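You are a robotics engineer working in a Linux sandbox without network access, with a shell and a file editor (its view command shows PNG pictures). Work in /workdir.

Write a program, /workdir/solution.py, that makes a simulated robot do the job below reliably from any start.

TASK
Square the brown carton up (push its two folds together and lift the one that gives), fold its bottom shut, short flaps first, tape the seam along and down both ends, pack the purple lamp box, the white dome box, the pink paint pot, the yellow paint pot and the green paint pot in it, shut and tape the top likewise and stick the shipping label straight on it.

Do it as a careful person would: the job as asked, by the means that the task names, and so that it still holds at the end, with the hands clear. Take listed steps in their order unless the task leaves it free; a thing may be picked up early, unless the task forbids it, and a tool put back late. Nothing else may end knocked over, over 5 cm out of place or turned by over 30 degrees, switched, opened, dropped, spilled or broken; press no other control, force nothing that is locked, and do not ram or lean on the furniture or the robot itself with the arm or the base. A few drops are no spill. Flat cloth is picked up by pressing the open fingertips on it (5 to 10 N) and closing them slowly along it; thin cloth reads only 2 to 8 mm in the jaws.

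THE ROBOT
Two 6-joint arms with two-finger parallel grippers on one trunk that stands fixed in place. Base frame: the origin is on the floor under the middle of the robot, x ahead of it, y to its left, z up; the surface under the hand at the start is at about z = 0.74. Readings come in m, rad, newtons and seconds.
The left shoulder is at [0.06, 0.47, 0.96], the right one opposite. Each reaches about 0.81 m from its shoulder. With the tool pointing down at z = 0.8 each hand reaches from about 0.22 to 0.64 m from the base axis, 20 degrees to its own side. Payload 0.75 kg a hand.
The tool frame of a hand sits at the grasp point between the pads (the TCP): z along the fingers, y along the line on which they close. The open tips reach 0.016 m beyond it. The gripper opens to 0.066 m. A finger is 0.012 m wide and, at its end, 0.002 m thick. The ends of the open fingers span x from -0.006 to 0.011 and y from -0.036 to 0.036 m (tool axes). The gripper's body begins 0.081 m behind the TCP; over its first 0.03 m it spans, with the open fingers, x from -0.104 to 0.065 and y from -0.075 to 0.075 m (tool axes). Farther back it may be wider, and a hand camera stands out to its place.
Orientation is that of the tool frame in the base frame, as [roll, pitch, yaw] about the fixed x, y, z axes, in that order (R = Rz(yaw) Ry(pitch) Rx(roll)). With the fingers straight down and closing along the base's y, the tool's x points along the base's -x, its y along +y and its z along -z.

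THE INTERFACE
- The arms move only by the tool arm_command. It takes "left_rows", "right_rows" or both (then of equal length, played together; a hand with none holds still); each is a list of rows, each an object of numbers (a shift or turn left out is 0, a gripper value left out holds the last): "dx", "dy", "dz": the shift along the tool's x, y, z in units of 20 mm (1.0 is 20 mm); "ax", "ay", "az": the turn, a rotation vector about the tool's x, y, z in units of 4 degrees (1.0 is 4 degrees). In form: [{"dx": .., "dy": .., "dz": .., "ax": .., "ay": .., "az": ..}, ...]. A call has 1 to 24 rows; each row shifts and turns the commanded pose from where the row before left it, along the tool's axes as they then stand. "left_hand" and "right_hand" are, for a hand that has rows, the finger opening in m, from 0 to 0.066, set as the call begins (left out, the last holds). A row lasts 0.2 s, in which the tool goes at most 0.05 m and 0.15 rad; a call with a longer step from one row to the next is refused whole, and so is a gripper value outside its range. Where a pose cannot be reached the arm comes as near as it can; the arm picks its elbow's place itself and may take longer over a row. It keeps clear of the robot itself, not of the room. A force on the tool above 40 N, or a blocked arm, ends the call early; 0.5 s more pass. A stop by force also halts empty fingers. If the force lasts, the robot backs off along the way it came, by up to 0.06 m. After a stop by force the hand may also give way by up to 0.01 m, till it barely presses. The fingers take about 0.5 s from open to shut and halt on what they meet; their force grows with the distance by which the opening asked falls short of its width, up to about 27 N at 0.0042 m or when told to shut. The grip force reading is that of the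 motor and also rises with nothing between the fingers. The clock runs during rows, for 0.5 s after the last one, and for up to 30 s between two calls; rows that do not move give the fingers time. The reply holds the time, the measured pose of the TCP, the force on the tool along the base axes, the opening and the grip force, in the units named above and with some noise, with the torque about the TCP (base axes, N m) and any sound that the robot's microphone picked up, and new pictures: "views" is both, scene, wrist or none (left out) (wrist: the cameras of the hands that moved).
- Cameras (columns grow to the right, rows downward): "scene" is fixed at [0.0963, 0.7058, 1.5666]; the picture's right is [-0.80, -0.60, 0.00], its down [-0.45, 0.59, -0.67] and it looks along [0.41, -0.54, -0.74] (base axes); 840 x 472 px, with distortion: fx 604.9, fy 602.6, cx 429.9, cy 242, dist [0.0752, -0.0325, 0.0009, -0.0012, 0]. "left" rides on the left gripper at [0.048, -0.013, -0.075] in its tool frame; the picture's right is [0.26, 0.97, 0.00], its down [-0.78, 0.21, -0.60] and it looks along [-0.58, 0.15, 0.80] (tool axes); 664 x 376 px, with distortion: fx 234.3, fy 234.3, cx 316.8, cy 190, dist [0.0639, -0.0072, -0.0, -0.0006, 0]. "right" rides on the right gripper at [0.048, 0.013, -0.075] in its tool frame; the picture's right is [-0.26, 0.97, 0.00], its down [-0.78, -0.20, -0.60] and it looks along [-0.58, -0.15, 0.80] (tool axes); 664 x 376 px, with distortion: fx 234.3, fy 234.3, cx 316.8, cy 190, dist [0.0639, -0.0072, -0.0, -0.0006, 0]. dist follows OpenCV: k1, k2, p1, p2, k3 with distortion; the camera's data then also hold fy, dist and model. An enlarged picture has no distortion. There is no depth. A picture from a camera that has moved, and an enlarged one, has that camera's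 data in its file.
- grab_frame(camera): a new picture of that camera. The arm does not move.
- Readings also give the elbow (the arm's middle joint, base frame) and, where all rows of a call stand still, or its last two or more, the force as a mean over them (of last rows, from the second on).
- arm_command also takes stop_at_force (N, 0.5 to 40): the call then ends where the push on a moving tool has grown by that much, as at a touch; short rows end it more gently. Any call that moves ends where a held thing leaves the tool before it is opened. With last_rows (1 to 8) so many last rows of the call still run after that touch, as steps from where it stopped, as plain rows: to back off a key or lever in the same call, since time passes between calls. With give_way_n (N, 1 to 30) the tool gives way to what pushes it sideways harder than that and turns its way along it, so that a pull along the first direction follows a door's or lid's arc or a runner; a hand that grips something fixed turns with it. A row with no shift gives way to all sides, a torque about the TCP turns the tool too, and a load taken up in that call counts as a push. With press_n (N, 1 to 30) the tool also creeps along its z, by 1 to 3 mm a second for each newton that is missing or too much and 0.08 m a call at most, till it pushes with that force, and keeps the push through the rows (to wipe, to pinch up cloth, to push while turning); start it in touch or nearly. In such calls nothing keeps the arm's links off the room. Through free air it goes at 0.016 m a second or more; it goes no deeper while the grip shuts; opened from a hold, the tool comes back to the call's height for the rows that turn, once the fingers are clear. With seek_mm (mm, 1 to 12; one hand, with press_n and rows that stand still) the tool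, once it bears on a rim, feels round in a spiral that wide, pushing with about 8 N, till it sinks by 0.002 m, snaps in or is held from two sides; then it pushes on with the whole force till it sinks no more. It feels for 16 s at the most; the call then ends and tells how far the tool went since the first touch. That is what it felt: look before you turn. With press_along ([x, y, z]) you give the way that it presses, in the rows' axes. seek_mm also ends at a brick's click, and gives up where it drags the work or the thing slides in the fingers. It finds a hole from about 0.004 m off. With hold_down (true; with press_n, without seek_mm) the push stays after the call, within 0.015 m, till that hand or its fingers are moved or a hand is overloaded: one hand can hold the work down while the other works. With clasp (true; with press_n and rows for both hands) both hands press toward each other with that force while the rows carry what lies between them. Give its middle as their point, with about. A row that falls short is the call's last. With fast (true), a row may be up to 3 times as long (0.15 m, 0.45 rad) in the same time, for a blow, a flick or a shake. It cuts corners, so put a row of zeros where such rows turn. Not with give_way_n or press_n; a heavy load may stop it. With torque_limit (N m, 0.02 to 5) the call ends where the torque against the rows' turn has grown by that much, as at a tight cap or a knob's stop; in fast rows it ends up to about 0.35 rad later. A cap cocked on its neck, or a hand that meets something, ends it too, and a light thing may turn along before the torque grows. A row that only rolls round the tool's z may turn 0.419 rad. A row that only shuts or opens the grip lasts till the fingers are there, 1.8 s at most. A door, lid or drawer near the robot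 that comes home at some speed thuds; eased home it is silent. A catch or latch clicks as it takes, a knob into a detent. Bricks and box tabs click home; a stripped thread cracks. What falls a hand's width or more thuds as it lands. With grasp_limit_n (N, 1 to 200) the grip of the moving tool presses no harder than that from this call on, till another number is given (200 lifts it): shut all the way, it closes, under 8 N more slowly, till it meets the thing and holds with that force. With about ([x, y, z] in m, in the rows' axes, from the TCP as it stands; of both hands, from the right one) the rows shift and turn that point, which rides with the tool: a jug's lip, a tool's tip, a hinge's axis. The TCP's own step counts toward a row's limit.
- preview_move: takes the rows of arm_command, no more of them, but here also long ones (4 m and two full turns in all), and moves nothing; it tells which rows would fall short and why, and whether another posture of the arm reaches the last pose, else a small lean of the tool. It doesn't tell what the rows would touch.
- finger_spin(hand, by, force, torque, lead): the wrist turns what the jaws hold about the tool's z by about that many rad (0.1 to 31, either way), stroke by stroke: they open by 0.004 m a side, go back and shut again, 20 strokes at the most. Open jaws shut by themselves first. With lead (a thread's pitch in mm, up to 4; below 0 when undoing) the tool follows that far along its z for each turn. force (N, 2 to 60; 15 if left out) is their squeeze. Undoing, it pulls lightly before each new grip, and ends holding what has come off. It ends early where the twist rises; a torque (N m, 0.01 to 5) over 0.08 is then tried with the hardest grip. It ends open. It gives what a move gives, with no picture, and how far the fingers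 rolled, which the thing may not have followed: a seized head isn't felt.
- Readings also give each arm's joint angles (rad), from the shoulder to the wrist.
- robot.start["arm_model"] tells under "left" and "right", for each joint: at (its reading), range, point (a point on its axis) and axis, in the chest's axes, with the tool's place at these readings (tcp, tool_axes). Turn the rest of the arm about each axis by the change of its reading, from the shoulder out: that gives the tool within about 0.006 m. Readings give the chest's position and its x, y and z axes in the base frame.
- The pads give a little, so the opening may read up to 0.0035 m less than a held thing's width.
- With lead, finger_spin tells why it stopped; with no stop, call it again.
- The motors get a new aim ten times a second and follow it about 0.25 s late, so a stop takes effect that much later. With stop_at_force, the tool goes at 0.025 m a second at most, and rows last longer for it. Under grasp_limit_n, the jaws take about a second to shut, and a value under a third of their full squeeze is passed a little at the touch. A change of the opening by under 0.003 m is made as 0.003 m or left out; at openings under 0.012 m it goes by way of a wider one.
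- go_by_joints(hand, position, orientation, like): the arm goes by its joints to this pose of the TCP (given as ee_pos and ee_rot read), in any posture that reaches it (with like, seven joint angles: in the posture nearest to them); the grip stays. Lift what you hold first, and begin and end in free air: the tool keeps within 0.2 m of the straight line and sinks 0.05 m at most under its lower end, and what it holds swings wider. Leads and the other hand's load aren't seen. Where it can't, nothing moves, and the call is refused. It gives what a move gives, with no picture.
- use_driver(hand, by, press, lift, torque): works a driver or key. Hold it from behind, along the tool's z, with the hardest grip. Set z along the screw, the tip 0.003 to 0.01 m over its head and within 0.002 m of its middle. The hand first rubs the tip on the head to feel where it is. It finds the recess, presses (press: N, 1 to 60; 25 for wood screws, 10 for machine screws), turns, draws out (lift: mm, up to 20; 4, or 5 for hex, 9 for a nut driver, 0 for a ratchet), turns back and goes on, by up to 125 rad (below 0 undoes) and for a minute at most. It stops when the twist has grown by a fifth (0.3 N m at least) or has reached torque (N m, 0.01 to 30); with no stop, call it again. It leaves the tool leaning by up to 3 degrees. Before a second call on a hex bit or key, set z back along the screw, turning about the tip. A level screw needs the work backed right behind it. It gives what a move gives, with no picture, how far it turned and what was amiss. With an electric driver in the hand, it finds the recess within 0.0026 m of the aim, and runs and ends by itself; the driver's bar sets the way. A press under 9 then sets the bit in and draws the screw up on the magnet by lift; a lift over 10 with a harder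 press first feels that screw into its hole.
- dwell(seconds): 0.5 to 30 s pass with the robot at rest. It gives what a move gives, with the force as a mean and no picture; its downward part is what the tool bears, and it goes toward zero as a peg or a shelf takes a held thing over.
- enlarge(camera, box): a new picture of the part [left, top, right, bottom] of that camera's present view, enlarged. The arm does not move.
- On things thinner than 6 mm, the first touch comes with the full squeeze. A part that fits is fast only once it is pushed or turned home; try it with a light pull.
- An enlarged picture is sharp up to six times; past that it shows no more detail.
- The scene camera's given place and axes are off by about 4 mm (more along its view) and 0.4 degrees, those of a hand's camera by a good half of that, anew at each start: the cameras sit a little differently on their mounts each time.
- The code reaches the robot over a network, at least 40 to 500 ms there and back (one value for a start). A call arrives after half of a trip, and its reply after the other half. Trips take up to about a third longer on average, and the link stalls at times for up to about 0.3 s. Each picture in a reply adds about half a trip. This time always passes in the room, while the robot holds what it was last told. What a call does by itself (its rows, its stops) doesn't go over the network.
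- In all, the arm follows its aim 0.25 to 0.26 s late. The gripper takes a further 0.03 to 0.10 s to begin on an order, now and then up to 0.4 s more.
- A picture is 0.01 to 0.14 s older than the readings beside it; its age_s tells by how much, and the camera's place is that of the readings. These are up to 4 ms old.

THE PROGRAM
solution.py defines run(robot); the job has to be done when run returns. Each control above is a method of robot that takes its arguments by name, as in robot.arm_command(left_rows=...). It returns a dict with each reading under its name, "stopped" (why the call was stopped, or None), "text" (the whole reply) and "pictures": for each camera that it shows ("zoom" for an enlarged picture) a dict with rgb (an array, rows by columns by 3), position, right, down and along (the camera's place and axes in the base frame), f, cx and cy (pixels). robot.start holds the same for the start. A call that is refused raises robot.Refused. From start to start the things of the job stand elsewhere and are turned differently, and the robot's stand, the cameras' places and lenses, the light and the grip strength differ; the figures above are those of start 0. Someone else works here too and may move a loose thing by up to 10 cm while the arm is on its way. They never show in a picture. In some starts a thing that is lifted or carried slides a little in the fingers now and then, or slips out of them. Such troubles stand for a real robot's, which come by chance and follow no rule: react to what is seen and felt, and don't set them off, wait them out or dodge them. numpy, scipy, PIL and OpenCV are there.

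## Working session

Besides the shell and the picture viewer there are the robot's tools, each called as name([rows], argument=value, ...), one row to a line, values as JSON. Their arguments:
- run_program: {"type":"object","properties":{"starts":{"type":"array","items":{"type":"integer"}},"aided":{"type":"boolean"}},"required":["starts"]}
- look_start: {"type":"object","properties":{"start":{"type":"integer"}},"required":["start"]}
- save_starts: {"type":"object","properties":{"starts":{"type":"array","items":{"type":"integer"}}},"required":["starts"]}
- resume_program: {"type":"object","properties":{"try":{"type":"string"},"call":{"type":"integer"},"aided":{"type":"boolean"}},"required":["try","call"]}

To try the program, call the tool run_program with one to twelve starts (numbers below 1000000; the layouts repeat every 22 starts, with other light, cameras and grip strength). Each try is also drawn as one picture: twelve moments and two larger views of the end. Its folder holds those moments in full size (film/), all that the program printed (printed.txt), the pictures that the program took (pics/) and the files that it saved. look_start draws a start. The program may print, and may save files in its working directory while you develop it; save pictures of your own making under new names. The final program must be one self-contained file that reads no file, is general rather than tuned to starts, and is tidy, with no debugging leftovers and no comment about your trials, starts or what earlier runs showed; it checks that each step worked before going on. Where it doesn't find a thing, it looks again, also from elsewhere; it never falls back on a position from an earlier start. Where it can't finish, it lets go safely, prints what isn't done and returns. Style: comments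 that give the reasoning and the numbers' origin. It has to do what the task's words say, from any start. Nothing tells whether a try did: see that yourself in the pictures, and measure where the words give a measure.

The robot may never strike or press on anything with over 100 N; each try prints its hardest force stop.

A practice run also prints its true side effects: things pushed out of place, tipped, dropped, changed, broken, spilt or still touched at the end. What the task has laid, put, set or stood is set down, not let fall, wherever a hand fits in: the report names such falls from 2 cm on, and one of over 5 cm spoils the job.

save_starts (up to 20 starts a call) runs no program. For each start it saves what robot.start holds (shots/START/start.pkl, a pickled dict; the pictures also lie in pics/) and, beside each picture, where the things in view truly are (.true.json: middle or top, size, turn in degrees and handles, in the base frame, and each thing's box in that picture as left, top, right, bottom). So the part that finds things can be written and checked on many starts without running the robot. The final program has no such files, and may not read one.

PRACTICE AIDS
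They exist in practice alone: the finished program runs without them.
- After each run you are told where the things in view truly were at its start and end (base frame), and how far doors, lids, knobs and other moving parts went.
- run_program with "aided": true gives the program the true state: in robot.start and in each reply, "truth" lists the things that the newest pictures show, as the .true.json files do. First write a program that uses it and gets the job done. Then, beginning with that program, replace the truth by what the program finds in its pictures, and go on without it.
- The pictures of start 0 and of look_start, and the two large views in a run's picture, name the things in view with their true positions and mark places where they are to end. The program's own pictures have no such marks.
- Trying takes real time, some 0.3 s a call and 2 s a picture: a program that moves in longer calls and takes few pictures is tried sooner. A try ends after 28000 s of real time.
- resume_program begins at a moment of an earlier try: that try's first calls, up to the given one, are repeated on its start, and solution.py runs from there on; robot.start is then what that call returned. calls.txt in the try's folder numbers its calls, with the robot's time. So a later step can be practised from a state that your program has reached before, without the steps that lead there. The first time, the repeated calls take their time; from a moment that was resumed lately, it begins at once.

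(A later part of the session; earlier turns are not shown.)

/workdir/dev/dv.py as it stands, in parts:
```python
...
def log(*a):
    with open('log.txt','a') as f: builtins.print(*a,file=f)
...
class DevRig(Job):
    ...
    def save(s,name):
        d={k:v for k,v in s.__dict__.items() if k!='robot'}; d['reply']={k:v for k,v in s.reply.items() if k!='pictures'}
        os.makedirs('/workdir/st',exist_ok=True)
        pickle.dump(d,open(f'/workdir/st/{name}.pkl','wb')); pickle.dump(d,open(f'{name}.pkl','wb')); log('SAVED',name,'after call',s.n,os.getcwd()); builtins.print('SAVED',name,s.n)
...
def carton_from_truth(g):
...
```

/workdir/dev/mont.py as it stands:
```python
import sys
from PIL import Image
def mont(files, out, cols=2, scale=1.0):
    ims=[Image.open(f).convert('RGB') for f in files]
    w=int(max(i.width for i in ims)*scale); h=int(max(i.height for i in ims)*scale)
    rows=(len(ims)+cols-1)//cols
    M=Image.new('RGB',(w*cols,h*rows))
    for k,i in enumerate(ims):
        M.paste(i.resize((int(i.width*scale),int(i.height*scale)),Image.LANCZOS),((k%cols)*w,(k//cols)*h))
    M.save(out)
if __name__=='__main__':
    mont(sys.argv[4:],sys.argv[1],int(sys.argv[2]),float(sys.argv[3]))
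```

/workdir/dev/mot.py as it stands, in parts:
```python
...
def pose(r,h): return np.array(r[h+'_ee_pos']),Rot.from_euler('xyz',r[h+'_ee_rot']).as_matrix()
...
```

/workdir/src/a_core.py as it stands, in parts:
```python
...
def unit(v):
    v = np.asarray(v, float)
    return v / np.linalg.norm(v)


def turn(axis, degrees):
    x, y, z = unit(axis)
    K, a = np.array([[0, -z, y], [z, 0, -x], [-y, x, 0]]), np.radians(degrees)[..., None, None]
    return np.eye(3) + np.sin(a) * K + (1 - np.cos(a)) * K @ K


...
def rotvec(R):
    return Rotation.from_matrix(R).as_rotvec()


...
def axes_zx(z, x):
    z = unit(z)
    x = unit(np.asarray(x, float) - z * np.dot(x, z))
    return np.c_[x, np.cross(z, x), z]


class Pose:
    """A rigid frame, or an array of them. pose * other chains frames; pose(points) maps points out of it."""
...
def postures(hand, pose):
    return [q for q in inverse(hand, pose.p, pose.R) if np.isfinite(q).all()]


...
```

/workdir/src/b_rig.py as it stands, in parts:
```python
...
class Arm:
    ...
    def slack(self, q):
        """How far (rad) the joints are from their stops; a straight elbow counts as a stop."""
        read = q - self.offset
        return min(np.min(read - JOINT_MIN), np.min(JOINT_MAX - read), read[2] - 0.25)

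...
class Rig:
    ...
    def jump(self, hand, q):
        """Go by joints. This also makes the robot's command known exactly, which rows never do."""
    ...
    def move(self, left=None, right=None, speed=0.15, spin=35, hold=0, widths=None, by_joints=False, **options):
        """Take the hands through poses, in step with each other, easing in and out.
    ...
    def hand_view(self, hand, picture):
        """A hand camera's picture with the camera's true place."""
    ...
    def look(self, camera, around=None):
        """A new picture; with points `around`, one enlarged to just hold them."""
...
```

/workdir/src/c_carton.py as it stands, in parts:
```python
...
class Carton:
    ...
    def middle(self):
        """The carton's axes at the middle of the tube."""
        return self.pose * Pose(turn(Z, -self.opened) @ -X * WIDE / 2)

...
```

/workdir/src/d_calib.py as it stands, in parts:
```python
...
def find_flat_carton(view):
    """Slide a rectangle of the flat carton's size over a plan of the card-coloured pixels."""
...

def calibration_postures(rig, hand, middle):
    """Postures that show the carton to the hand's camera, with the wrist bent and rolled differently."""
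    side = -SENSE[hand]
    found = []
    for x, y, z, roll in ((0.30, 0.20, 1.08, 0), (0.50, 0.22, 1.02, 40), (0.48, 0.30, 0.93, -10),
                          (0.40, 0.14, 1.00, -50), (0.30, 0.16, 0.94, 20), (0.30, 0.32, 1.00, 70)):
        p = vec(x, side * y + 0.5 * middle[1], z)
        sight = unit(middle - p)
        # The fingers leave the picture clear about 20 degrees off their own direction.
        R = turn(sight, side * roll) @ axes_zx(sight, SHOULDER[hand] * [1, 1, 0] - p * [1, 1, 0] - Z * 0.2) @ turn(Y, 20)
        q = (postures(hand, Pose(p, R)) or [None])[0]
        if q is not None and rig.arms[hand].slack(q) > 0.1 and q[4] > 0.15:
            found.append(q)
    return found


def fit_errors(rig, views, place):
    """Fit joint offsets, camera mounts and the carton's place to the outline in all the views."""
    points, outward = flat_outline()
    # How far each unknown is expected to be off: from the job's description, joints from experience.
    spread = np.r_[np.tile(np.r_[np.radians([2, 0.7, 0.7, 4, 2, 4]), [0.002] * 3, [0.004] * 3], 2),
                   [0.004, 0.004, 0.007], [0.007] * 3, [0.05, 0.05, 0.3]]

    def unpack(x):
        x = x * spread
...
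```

```bash
cd /workdir && cat dev/dv.py dev/dry.py dev/last.sh dev/lay.py; ls runs | tail -70 | tr '\n' ' '; ls st
```

```text
# development helpers: loads the source parts into one namespace
import glob, os, pickle, builtins, time, json
for _f in sorted(glob.glob('/workdir/src/*.py')): exec(compile(open(_f).read(),_f,'exec'))
np.set_printoptions(precision=4,suppress=True,linewidth=200)
def log(*a):
    with open('log.txt','a') as f: builtins.print(*a,file=f)
SHORT={'brown carton':'C'}
class DevRig(Job):
    T={}
    def __init__(s,robot,state=None):
        s.T={}; s.n=0; s.track=[]
        for t in robot.start.get('truth') or []: s.T[t['name']]=t
        if state:
            st=pickle.load(open(state,'rb')); s.blank(); s.__dict__.update(st); s.robot=robot
            for a in s.arms.values():
                for k,v in Arm(a.hand).__dict__.items(): a.__dict__.setdefault(k,v)
        else: Job.__init__(s,robot)
    def call(s,name,**a):
        r=Rig.call(s,name,**a); s.n+=1
        for t in r.get('truth') or []: t['n']=s.n; s.T[t['name']]=t
        if 'left_ee_pos' in r:
            with open('rec.pkl','ab') as f: pickle.dump([(h,nearest_posture(h,s.arms[h].sent,s.read_joints(h)),s.read_joints(h),s.arms[h].q-s.arms[h].offset,s.arms[h].drive,s.arms[h].weight,r[h+'_force'],r[h+'_wrist_torque'],s.n) for h in HANDS if s.arms[h].sent is not None],f)
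            extra=[l for l in r['text'].split('\n') if not l.startswith(('left_','right_','clock','chest','left joints','right joints'))]
            if extra or r['stopped']: log('   call',s.n,r['stopped'],extra)
        return r
    def save(s,name):
        d={k:v for k,v in s.__dict__.items() if k!='robot'}; d['reply']={k:v for k,v in s.reply.items() if k!='pictures'}
        os.makedirs('/workdir/st',exist_ok=True)
        pickle.dump(d,open(f'/workdir/st/{name}.pkl','wb')); pickle.dump(d,open(f'{name}.pkl','wb')); log('SAVED',name,'after call',s.n,os.getcwd()); builtins.print('SAVED',name,s.n)
    def rep(s,tag='',hands=HANDS):
        o=f"[{tag}] n={s.n} t={s.reply['clock']}"
        for h in hands:
            p=s.at(h); a=s.arms[h].aim
            o+=f"\n   {h[0]} p={np.round(p.p,3)} e={np.round((p.p-a.p)*1000).astype(int)} a={np.round(np.degrees(rotvec(p.R@a.R.T)),1)} F={np.round(s.reply[h+'_force']).astype(int)} w={s.reply[h+'_width']} eq={np.round(np.degrees(s.joints(h)-s.arms[h].q),1)} q={np.round(s.joints(h),2)}"
        log(o)
    def car(s,tag=''):
        o=f'   CARTON {tag} n={s.n}:'
        t=s.T.get('brown carton')
        if t: o+=f"{'' if t.get('n')==s.n else ' (old)'} c={t['centre']} yaw={t['yaw']} tilt={t['tilt']}"
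        for n,t in sorted(s.T.items(),key=lambda kv:kv[0].split()[-2:][::-1]+[kv[0]]):
            if 'now' in t and t.get('n')==s.n:
                w=n.split()[2:]; o+=f" {w[0][0].upper()}{w[1][0]}={t['now']:.0f}"
        log(o)
    def true_carton(s):
        t=s.T['brown carton']; P={k[13:]:v for k,v in s.T.items() if k.startswith('brown carton ') and 'pivot' in v}
        fresh={k:v for k,v in P.items() if v.get('n')==t.get('n')}
        x=rot_z(np.radians(t['yaw']+180))[:,0]
        z=[-np.array(v['axis']) if False else np.array(v['axis']) for k,v in fresh.items() if k.endswith('wall')]
        return t,fresh
def loadview(path):
    c=json.load(open(path.replace('.png','.json'))); c['rgb']=cv2.imread(path)[:,:,::-1].copy(); return c
def show(ims,cols=2,scale=1.0,out='/workdir/v/m1.png'):
    h=max(i.shape[0] for i in ims); w=max(i.shape[1] for i in ims); rows=(len(ims)+cols-1)//cols
    M=np.zeros((h*rows,w*cols,3),np.uint8)
    for k,i in enumerate(ims): M[k//cols*h:k//cols*h+i.shape[0],k%cols*w:k%cols*w+i.shape[1]]=i
    cv2.imwrite(out,cv2.resize(M,None,fx=scale,fy=scale,interpolation=cv2.INTER_AREA)[:,:,::-1])
def dots(im,uv,col=(0,255,0),r=1):
    for p in uv:
        if np.all(np.abs(p)<3000): cv2.circle(im,(int(round(p[0]*4)),int(round(p[1]*4))),int(r*4),col,-1,cv2.LINE_AA,2)
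    return im
def tipped(p,R,tip=(0.004,0,0.016)): return Pose(np.array(p,float)-R@np.array(tip,float),R)
def snap(g,c=(0.47,0.03,0.83),r=(0.2,0.27,0.12)):
    if not hasattr(g,'sv'): g.sv=View(loadview(sorted(glob.glob('pics/000_scene.png') or glob.glob('/workdir/runs/008_start11/pics/000_scene.png'))[0]))
    uv=g.sv.project(Slab(Pose(c),r).corners()); lo=np.maximum(uv.min(0),0); hi=np.minimum(uv.max(0),g.sv.size-1)
    return g.view_of('scene',g.call('enlarge',camera='scene',box=[int(x) for x in (*lo,*hi)])['pictures']['zoom'])
def gunlog(g,tag=''):
    t=g.T['red tape gun']; p=g.at('right').inv()
    c=p(t['centre']); h=p(t['handles'][0])
    log(f"   GUN {tag} n={g.n}/{t['n']} c={t['centre']} yaw={t['yaw']} tilt={t['tilt']} in tool: c={np.round(c*1000)} h={np.round(h*1000)} w={g.opening('right')} ff={g.reply['right_finger_force']} F={np.round(g.reply['right_force'],1)} T={g.reply['right_wrist_torque']}",[k for k in t if k not in('name','centre','size','yaw','tilt','foot_top_z','handles','n')])
TIPC=vec(0.0045,0,0.016)
def touch(point,R,push,opening=0.0,depth=0.0):
    "tool pose whose tip's foremost corner touches the plane through point (push = direction into it)"
    push=unit(push); back=0.0055*abs(R[:,0]@push)+(opening/2+0.002)*abs(R[:,1]@push)
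    return Pose(np.array(point,float)+push*(depth-back)-R@TIPC,R)
def tcarton(g):
    "centre frame of the tube from the truth: x along long wall, z toward top flaps"
    T={k[13:]:v for k,v in g.T.items() if k.startswith('brown carton ') and v.get('n')==g.n and 'pivot' in v}
    return T
def parts(g):
    for k,v in sorted(tcarton(g).items()): log('      ',k,v['centre'],v['axis'],v['now'])
def reach(hand,*poses):
    for P in poses: builtins.print(hand,np.round(P.p,3),np.round(P.R[:,2],2),[np.round(q,2) for q in postures(hand,P)])
def swing(hand,a,b,point,n=12,arc=0.0):
    "wrist joints go straight from a to b while the tool-fixed point goes straight"
    pa,pb=forward(hand,a)(point),forward(hand,b)(point); out=[]; q=a.copy()
    for t in np.arange(1,n+1)/n:
        q=np.r_[q[:3],(a+(b-a)*t)[3:]]; goal=pa+(pb-pa)*t+Z*arc*np.sin(np.pi*t)
        for _ in range(8):
            P,ax,pt=chain(hand,q); p=P(point); J=np.cross(ax[:3],p-pt[:3]).T
            q[:3]+=np.clip(np.linalg.solve(J,goal-p),-0.2,0.2)
        out.append(q.copy())
    return out

def settle(g,hand,n=2):
    arm=g.arms[hand]
    for _ in range(n):
        arm.trim=arm.trim+(arm.q-g.joints(hand))*0.9; g.play({hand:[arm.q]*2})
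def drawshape(im,view,shape,k=0,col=(0,255,0)):
    E=[(a,b) for a in range(8) for b in range(a) if bin(a^b).count('1')==1]
    for p,R,h in zip(shape.p[k],shape.R[k],shape.half):
        c=Slab(Pose(p,R),h).corners()
        for a,b in E:
            uv=view.project(np.linspace(c[a],c[b],6))
            if np.abs(uv).max()<999: cv2.polylines(im,[np.round(uv*4).astype(np.int32)],False,col,1,cv2.LINE_AA,2)
    return im
NAMES={'lamp':'purple lamp box','dome':'white dome box','pink':'pink paint pot','yellow':'yellow paint pot','green':'green paint pot','feeder':'label feeder','label':'shipping label'}
def things_from_truth(g):
    for k,n in list(NAMES.items())+[('gun',n) for n in g.T if 'tape gun' in n]:
        if n in g.T: t=g.T[n]; g.things[k]=Pose(t['centre'],turn(Z,t['yaw']))
def carton_from_truth(g):
    "fits the carton's frame to the true places of its parts; flaps that are not listed keep their angle"
    n=max(v.get('n',0) for k,v in g.T.items() if k.startswith('brown carton'))
    P={k[13:]:v for k,v in g.T.items() if k.startswith('brown carton ') and 'pivot' in v and v.get('n',0)==n}
    C=Carton(Pose(),g.carton.opened,g.carton.flaps)
    for k,v in P.items():
        w=k.split()
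        if w[1]=='wall': C.opened=v['now'] if w[0]!='back' else 180-v['now']
        else: C.flaps[w[0],1 if w[1]=='top' else -1]=v['now']
    S={s.name:s for s in C.slabs()}; a=[]; b=[]
    for k,v in P.items():
        w=k.split(); e={'wall':0,'top':1,'bottom':-1}[w[1]]
        a.append(S[w[0],e].pose.p); b.append(v['centre'])
        if e: a.append(C.flap(w[0],e)[0].p); b.append(v['pivot'])
    if g.T['brown carton'].get('n',0)==n: a.append(S['front',0].pose.p); b.append(g.T['brown carton']['centre'])
    a,b=np.array(a),np.array(b); R=Rotation.align_vectors(b-b.mean(0),a-a.mean(0))[0].as_matrix()
    C.pose=Pose(b.mean(0)-R@a.mean(0),R); return C
def _see(g,*a,**k):
    g.carton=carton_from_truth(g); things_from_truth(g); m=g.carton.middle
    log('   truth carton',np.round(m.p,4),'x',np.round(m.R[:,0],3),'z',np.round(m.R[:,2],3),g.carton.opened)
DevRig.see_carton=_see
def _note(g,tag): g.rep(tag); g.car()
DevRig.note=_note
def roll(g,tag):
    G=g.carton.deck.inv()*g.at('right')*g.gun_held
    t=g.T['red tape gun']; c=g.at('right').inv()(t['centre'])
    log(f"  {tag} n={g.n} roller={np.round(G(ROLLER)*1000,1)} pitch={np.degrees(np.arctan2(G.R[2,0],-G.R[0,0])):.0f} t6={g.bears('right')[5]:.2f} F={np.round(g.reply['right_force']@g.carton.deck.R)} gunc={np.round((c-g.gun_held.p)*1000)} w={g.opening('right')} C={g.T['brown carton']['centre']} {g.T['brown carton']['yaw']}")
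def gq(g,x,z,pitch,ang=0,f=0,near=None):
    q=g.right.solve(g.gun_on_deck(np.array(x),z,pitch)*g.gun_held.inv(),near)
    return g.right.pressing(q,-f*(g.carton.deck.R@vec(np.sin(np.radians(ang)),0,np.cos(np.radians(ang)))),g.gun_held(ROLLER))
def rolls(g,stops,speed=0.03,spin=15,hold=1):
    stops=np.array([g.last_stop]+list(stops),float); out=[]; q=g.right.q
    for a,b in zip(stops,stops[1:]):
        n=int(np.max(np.abs(b-a)[:3]/(0.012,0.012,5)))+1
        for x,z,p,fx,fz in np.linspace(a,b,n+1)[1:]:
            q=g.right.solve(g.gun_on_deck(np.array(x),z,p)*g.gun_held.inv(),q)
            out.append(g.right.pressing(q,g.carton.deck.R@vec(fx,0,fz),g.gun_held(ROLLER)))
    g.last_stop=stops[-1]; g.move(right=out,speed=speed,spin=spin,hold=hold); roll(g,np.round(stops[-1],3))
    return (g.carton.deck.inv()*g.at('right')*g.gun_held)(ROLLER)
def gunsweep(g,stops):
    out=[]; q=g.right.q
    for x,z,p in stops:
        q=g.right.solve(g.gun_on_deck(np.array(x),z,p)*g.gun_held.inv(),q); s=Shape.arm('right',q,0.022,g.right.load)
        out+=[Slab(Pose(p,R),h) for p,R,h in zip(s.p[0],s.R[0],s.half)]
    return out
# runs solution.py's moves with no robot, to catch unreachable poses
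import sys,os; sys.path.insert(0,'/workdir/dev'); sys.path.insert(0,'/workdir'); os.makedirs('/tmp/dry',exist_ok=True); os.chdir('/tmp/dry'); open('log.txt','w')
import dv
from dv import *
class R: start={'pictures':{}}
def call(s,name,**a):
    for k in ('left_rows','right_rows'):
        for r in a.get(k,[]):
            assert np.linalg.norm([r.get('dx',0),r.get('dy',0),r.get('dz',0)])*0.02<0.05 and np.linalg.norm([r.get('ax',0),r.get('ay',0),r.get('az',0)])*4<8.59,('row too long',s.n,r)
    for h in HANDS: s.reply[h+'_joint angles']=np.insert(s.arms[h].q-s.arms[h].offset,2,0); s.reply[h+'_width']=s.arms[h].width
    s.n+=1; s.reply['stopped']=None; s.reply['text']=''; return s.reply
DevRig.see_carton=lambda *a,**k:None; DevRig.call=call; DevRig.save=lambda s,n:print('save',n,{h:np.round(s.arms[h].q,2) for h in HANDS}); DevRig.look=lambda *a,**k:None
dv.snap=lambda *a,**k:None; dv.gunlog=lambda *a,**k:None
import solution; solution.run(R()); print('dry ok')
#!/bin/bash
# usage: last.sh [cols] [scale]  : shows the log and a montage of the newest run
cd /workdir; R=$(ls -d runs/* | tail -1); echo $R $(date +%T); cat $R/log.txt | cut -c1-${W:-170}
F=$(ls $R/pics/*.png 2>/dev/null | grep -v /000_); rm -f v/m1.png; [ -n "$F" ] && python3 dev/mont.py v/m1.png ${1:-3} ${2:-0.6} $F
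import json,glob,sys; sys.path.insert(0,'/workdir/dev')
from dv import *
ims=[]
for s in range(20):
    T={}
    for f in glob.glob(f'shots/{s}/pics/*.true.json'):
        d=json.load(open(f)); d=d['things'] if isinstance(d,dict) and 'things' in d else d
        for t in d: T[t['name']]=t
    im=np.full((300,520,3),255,np.uint8)
    P=lambda p:(int((0.7-p[1])*370),int((0.85-p[0])*370))
    def rect(c,yaw,a,b,col):
        R=rot_z(np.radians(yaw))[:2,:2]; pts=[P(np.array(c[:2])+R@[i*a/2,j*b/2]) for i,j in((1,1),(1,-1),(-1,-1),(-1,1))]
        cv2.polylines(im,[np.array(pts)],True,col,2)
    for x in np.arange(0.2,0.81,0.1): cv2.line(im,P((x,-0.7)),P((x,0.7)),(225,225,225),1)
    for y in np.arange(-0.6,0.61,0.1): cv2.line(im,P((0.1,y)),P((0.85,y)),(225,225,225) if abs(y)>.01 else (150,150,150),1)
    for n,t in T.items():
        c=t.get('centre')
        if n=='brown carton':
            R=rot_z(np.radians(t['yaw']+90)); rect(np.array(c)-R[:,1]*0.085,t['yaw']+90,0.273,0.41,(170,120,60))
        elif 'pot' in n and 'goal' not in n: cv2.circle(im,P(c),9,{'p':(255,100,160),'y':(220,190,0),'g':(0,150,0)}[n[0]],2)
        elif n=='label feeder': rect(c,t['yaw'],0.12,0.118,(0,0,0))
        elif n=='shipping label': rect(c,t['yaw'],0.076,0.114,(120,120,120))
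        elif 'lamp' in n: rect(c,t['yaw'],0.105,0.036,(130,0,200))
        elif 'dome' in n: rect(c,t['yaw'],0.052,0.052,(0,150,200))
        elif 'tape' in n:
            R=rot_z(np.radians(t['yaw'])); rect(np.array(c)+R@[-0.087,-0.017,0],t['yaw'],0.13,0.024,(255,0,0)); cv2.circle(im,P(np.array(c)+R@[0.037,0.009,0]),20,(255,0,0),2); cv2.circle(im,P(np.array(c)+R@[0.1415,-0.05,0]),5,(255,0,0),2)
    cam=json.load(open(f'shots/{s}/pics/000_scene.json'))['position']
    cv2.putText(im,f"{s} cam {np.round(cam,1)}",(5,20),0,0.6,(0,0,0),2); cv2.rectangle(im,(0,0),(519,299),(0,0,0)); ims.append(im)
show(ims,4,0.8)
002_start11 003_start11 004_start11 005_start11 006_start12 006_start5 007_start3 008_start11 009_start11 010_start11 011_start11 012_start11 013_start11 014_start11 015_start11 016_start11 017_start11 018_start11 019_start11 020_start11 021_start11 022_start11 023_start11 024_start11 025_start11 026_start11 027_start11 028_start11 029_start11 030_start11 031_start11 032_start11 033_start11 034_start11 035_start11 036_start11 037_start11 038_start11 039_start11 040_start11 041_start11 042_start11 043_start11 044_start11 045_start11 046_start11 047_start11 048_start11 049_start11 050_start11 051_start11 052_start11 053_start11 054_start11 055_start11 056_start11 057_start11 058_start11 059_start11 060_start11 061_start11 062_start11 063_start11 064_start11 cal.pkl
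cut.pkl
free.pkl
gun0.pkl
gun1.pkl
gun2.pkl
gun3.pkl
gun4.pkl
gunpress.pkl
gunroll.pkl
gunup.pkl
half.pkl
held.pkl
hop.pkl
laid.pkl
lying.pkl
mid.pkl
near.pkl
over.pkl
packed.pkl
pinch.pkl
pre.pkl
roof.pkl
short.pkl
short2.pkl
shut.pkl
splayed.pkl
sq.pkl
sq120.pkl
sq66.pkl
sq9.pkl
sq91.pkl
stood.pkl
taped.pkl
up.pkl
wall.pkl
wedged.pkl
yawed.pkl
```

```bash
cd /workdir && cat runs/008_start11/solution.py 2>/dev/null | head -60; ls runs/008_start11; cat runs/063_start11/solution.py; cat runs/064_start11/solution.py; python3 dev/lay.py
```

```text
import sys; sys.path.insert(0,'/workdir/dev')
from dv import *
def run(robot):
    g=DevRig(robot)
    park={h:vec(-0.25,-0.55,2.05,0,1.5,0) for h in HANDS}
    for h in HANDS:
        q=g.arms[h].q; g.jump(h,q+[0,-0.02,0,0,0,0])
    g.move(park['left'],park['right'],speed=0.2); g.rep('park')
    sv=g.look('scene'); place=find_flat_carton(sv); log(place)
    mid=vec(place[0],place[1],0.75)
    views=[g.look('scene',around=[mid+[i*0.2,j*0.27,0] for i in(-1,1) for j in(-1,1)])]
    for h in HANDS:
        for q in calibration_postures(g,h,mid):
            r=g.move(**{h:q},speed=0.2,hold=1,views='wrist'); g.rep('c',[h])
            g.track.append((h,q,g.read_joints(h),g.arms[h].drive.copy()))
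            views.append(g.hand_view(h,r['pictures'][h]))
        g.move(**{h:park[h]},speed=0.2)
    pickle.dump((views,place,g.T),open('views.pkl','wb'))
    t=time.time(); carton,sh,res=fit_errors(g,views,place); log(time.time()-t,np.round(sh,2),res,carton.pose.p,g.T.get('brown carton'))
    for h in HANDS:
        a=g.arms[h]; a.q=a.q+a.offset; log(h,np.degrees(a.offset),a.mount.p*1e3,np.degrees(rotvec(a.mount.R)))
    g.carton=carton
    g.save('cal')
cal.pkl
calls.txt
film
film.png
log.txt
pics
printed.txt
solution.py
views.pkl
import sys; sys.path.insert(0,'/workdir/dev')
from dv import *
def lab(g,tag):
    t=g.T['shipping label']; log('  LABEL',tag,g.n,t['n'],t['centre'],t['yaw'],t.get('tilt'),t['size'],'w',g.opening('left'),[k for k in t])
def run(robot):
    g=DevRig(robot,'/workdir/runs/062_start11/taped.pkl')
    for k in SLOTS: g.things.pop(k,None)
    g.carton=g.carton.folded({(w,1):90 for w in WALLS})
    g.go('right',postures('right',Pose((0.42,-0.15,1.0),axes_zx((0.1,0.7,-0.7),(0,0,-1))))[0],0.066)
    grip,pick,put,lay=g.plan_label(); P=[forward('left',q) for q in pick]
    g.go('left',pick[0],0.03); g.look('left'); g.settle('left')
    g.move(left=P[1],speed=0.05); g.settle('left'); g.look('left'); lab(g,'in'); snap(g,P[1].p+X*0.04,(0.08,0.06,0.04))
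    g.grip('left',0.0); g.look('left'); lab(g,'shut'); g.save('pinch')
    g.move(left=P[1].shifted(vec(-0.01,0,0.02)),speed=0.03); lab(g,'up');  snap(g,P[1].p+X*0.04,(0.08,0.06,0.04))
    g.move(left=P[1].shifted(vec(-0.03,0,0.09)),speed=0.05); lab(g,'up');  snap(g,P[1].p+X*0.02+Z*0.06,(0.08,0.06,0.06)); g.look('left')
    g.things.pop('label'); g.go('left',put[0]); g.look('right'); lab(g,'over'); g.lay=lay; g.lgrip=grip; g.save('over')
import sys; sys.path.insert(0,'/workdir/dev')
from dv import *
def lab(g,tag):
    t=g.T['shipping label']; log('  LABEL',tag,g.n,t['n'],np.round(g.carton.deck.inv()(t['centre'])*1000),t['yaw'],t.get('tilt'),'w',g.opening('left'))
def run(robot):
    g=DevRig(robot,'/workdir/runs/063_start11/over.pkl'); d=g.carton.deck; lay=g.lay; x,y,_=d.inv()((lay*g.lgrip.inv()).p)
    g.go('right',postures('right',Pose((0.45,-0.30,0.95),axes_zx((0.1,0.9,-0.4),(0,0,-1))))[0],0.0)
    sn=lambda: snap(g,d((0.02,y,0.02)),(0.07,0.07,0.04))
    arc=[lay.shifted(d.R@vec(0.097*(np.cos(a)-1),0,0.097*np.sin(a)-0.004*a)) for a in np.radians([55,46,35,25,15,7,0])]
    g.move(left=arc[0],speed=0.06); g.settle('left'); lab(g,'55')
    g.move(left=arc[1:4],speed=0.04); lab(g,'25'); sn()
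    g.move(left=arc[4:],speed=0.04); lab(g,'0'); sn(); g.note('laid'); g.save('laid')
    g.press_on('right',d,[(x-0.035,y,0)],0.0,8,g.sweep('left',g.left.q,0.02),0.03,g.carton); lab(g,'pressed')
    g.grip('left',0.012); lab(g,'open'); sn()
    g.move(left=g.left.aim.shifted(d.R@vec(0.04,0,0.008)),speed=0.03); lab(g,'back'); g.look('left')
    g.move(left=g.left.aim.shifted(d.R@vec(0.02,0,0.05)),speed=0.06); lab(g,'back'); sn(); g.look('left')
    g.park('left'); g.let_go('right'); lab(g,'free'); g.save('free')
    g.look('right')
```

View /workdir/start0/pics/000_scene.png

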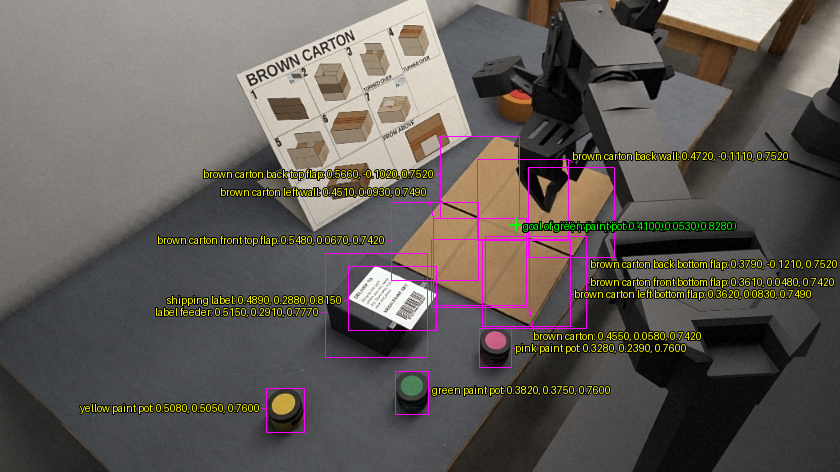

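```bash
cd /workdir && python3 - <<'EOF'
import re
s=open('src/d_calib.py').read()
old=s[s.index("def calibration_postures"):s.index("def fit_errors")]
new='''def viewing(hand, p, target, roll=0):
    """The tool's pose at p with the target in a clear part of the hand camera's picture."""
    sight = unit(target - p)
    # The fingers leave the picture clear about 20 degrees off their own direction.
    return Pose(p, turn(sight, -SENSE[hand] * roll) @ axes_zx(sight, (SHOULDER[hand] - p) * [1, 1, 0] - Z * 0.2) @ turn(Y, 20))


def calibration_postures(arm, middle):
    """Postures that show the carton to the hand's camera, with the wrist bent and rolled differently."""
    side, found = -SENSE[arm.hand], []
    for x, y, z, roll in ((0.30, 0.20, 1.08, 0), (0.50, 0.22, 1.02, 40), (0.48, 0.30, 0.93, -10),
                          (0.40, 0.14, 1.00, -50), (0.30, 0.16, 0.94, 20), (0.30, 0.32, 1.00, 70)):
        found += postures(arm.hand, viewing(arm.hand, vec(x, side * y + 0.5 * middle[1], z), middle, roll))[:1]
    return [q for q in found if arm.slack(q) > 0.1 and q[4] > 0.15]


'''
s=s.replace(old,new)
open('src/d_calib.py','w').write(s)
EOF
cat > solution.py <<'EOF'
import sys; sys.path.insert(0,'/workdir/dev')
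from dv import *
def run(robot):
    g=DevRig(robot); t0=time.time()
    park=vec(-0.25,-0.55,2.05,0,1.5,0)
    for h in HANDS: g.jump(h,g.arms[h].q+[0,-0.02,0,0,0,0])
    g.move(park,park,speed=0.2)
    sv=g.look('scene'); place=find_flat_carton(sv); log(place); TT=[dict(g.T)]
    mid=vec(place[0],place[1],0.75)
    views=[g.look('scene',around=[mid+[i*0.2,j*0.27,0] for i in(-1,1) for j in(-1,1)])]
    extra=[sv]
    for h in HANDS:
        for q in calibration_postures(g.arms[h],mid):
            r=g.move(**{h:q},speed=0.2,hold=1,views='wrist')
            views.append(g.hand_view(h,r['pictures'][h])); TT.append(dict(g.T))
        s=-SENSE[h]
        for p,tg,roll in (((0.36,s*0.36,1.0),(0.44,s*0.36,0.75),0),((0.42,s*0.30,1.02),(0.45,s*0.42,0.75),-70)):
            q=postures(h,viewing(h,vec(*p),vec(*tg),roll))[0]
            r=g.move(**{h:q},speed=0.2,hold=1,views='wrist'); extra.append(g.hand_view(h,r['pictures'][h])); TT.append(dict(g.T))
        g.move(**{h:park},speed=0.2)
    for s in (1,-1): extra.append(g.look('scene',around=[vec(x,s*y,0.76) for x in (0.22,0.7) for y in (0.1,0.62)]))
    pickle.dump((views,extra,place,g.T,TT),open('views.pkl','wb'))
    t=time.time(); carton,sh,res=fit_errors(g,views,place); log(time.time()-t,np.round(sh,2),res)
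    for h in HANDS:
        a=g.arms[h]; a.q=a.q+a.offset; log(h,np.degrees(a.offset),a.mount.p*1e3,np.degrees(rotvec(a.mount.R)))
    g.carton=carton; C=carton_from_truth(g); log('err',np.round((carton.pose.p-C.pose.p)*1000,1),carton.pose.gap(C.pose),time.time()-t0)
    g.save('cal')
EOF
python3 - <<'EOF'
import sys; sys.path.insert(0,'/workdir/dev')
from dv import *
for h in HANDS:
    s=-SENSE[h]
    for p,tg,roll in (((0.36,s*0.36,1.0),(0.44,s*0.36,0.75),0),((0.42,s*0.30,1.02),(0.45,s*0.42,0.75),-70)):
        print(h,np.round(postures(h,viewing(h,vec(*p),vec(*tg),roll))[0],2))
    print(np.round(calibration_postures(Arm(h),vec(.45,0,.75)),2))
EOF
```

```text
left [ 0.4  -0.07  1.86 -0.09  1.42  0.13]
left [ 0.48  0.22  1.42 -0.07  1.62  1.51]
[[ 0.81 -0.19  1.74  0.06  1.29 -0.06]
 [ 0.37  0.6   0.87  0.39  1.75 -1.01]
 [ 0.05  0.63  1.35  0.83  1.67 -0.7 ]
 [ 0.56  0.31  1.46  0.55  1.3   0.4 ]
 [ 1.04 -0.07  2.18 -0.48  0.59  0.19]
 [ 0.38 -0.64  2.5   0.45  0.64 -1.66]]
right [ 0.4  -0.07  1.86 -0.09  1.42  0.13]
right [ 0.48  0.22  1.42 -0.07  1.62  1.51]
[[ 0.81 -0.19  1.74  0.06  1.29 -0.06]
 [ 0.37  0.6   0.87  0.39  1.75 -1.01]
 [ 0.05  0.63  1.35  0.83  1.67 -0.7 ]
 [ 0.56  0.31  1.46  0.55  1.3   0.4 ]
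 [ 1.04 -0.07  2.18 -0.48  0.59  0.19]
 [ 0.38 -0.64  2.5   0.45  0.64 -1.66]]
```

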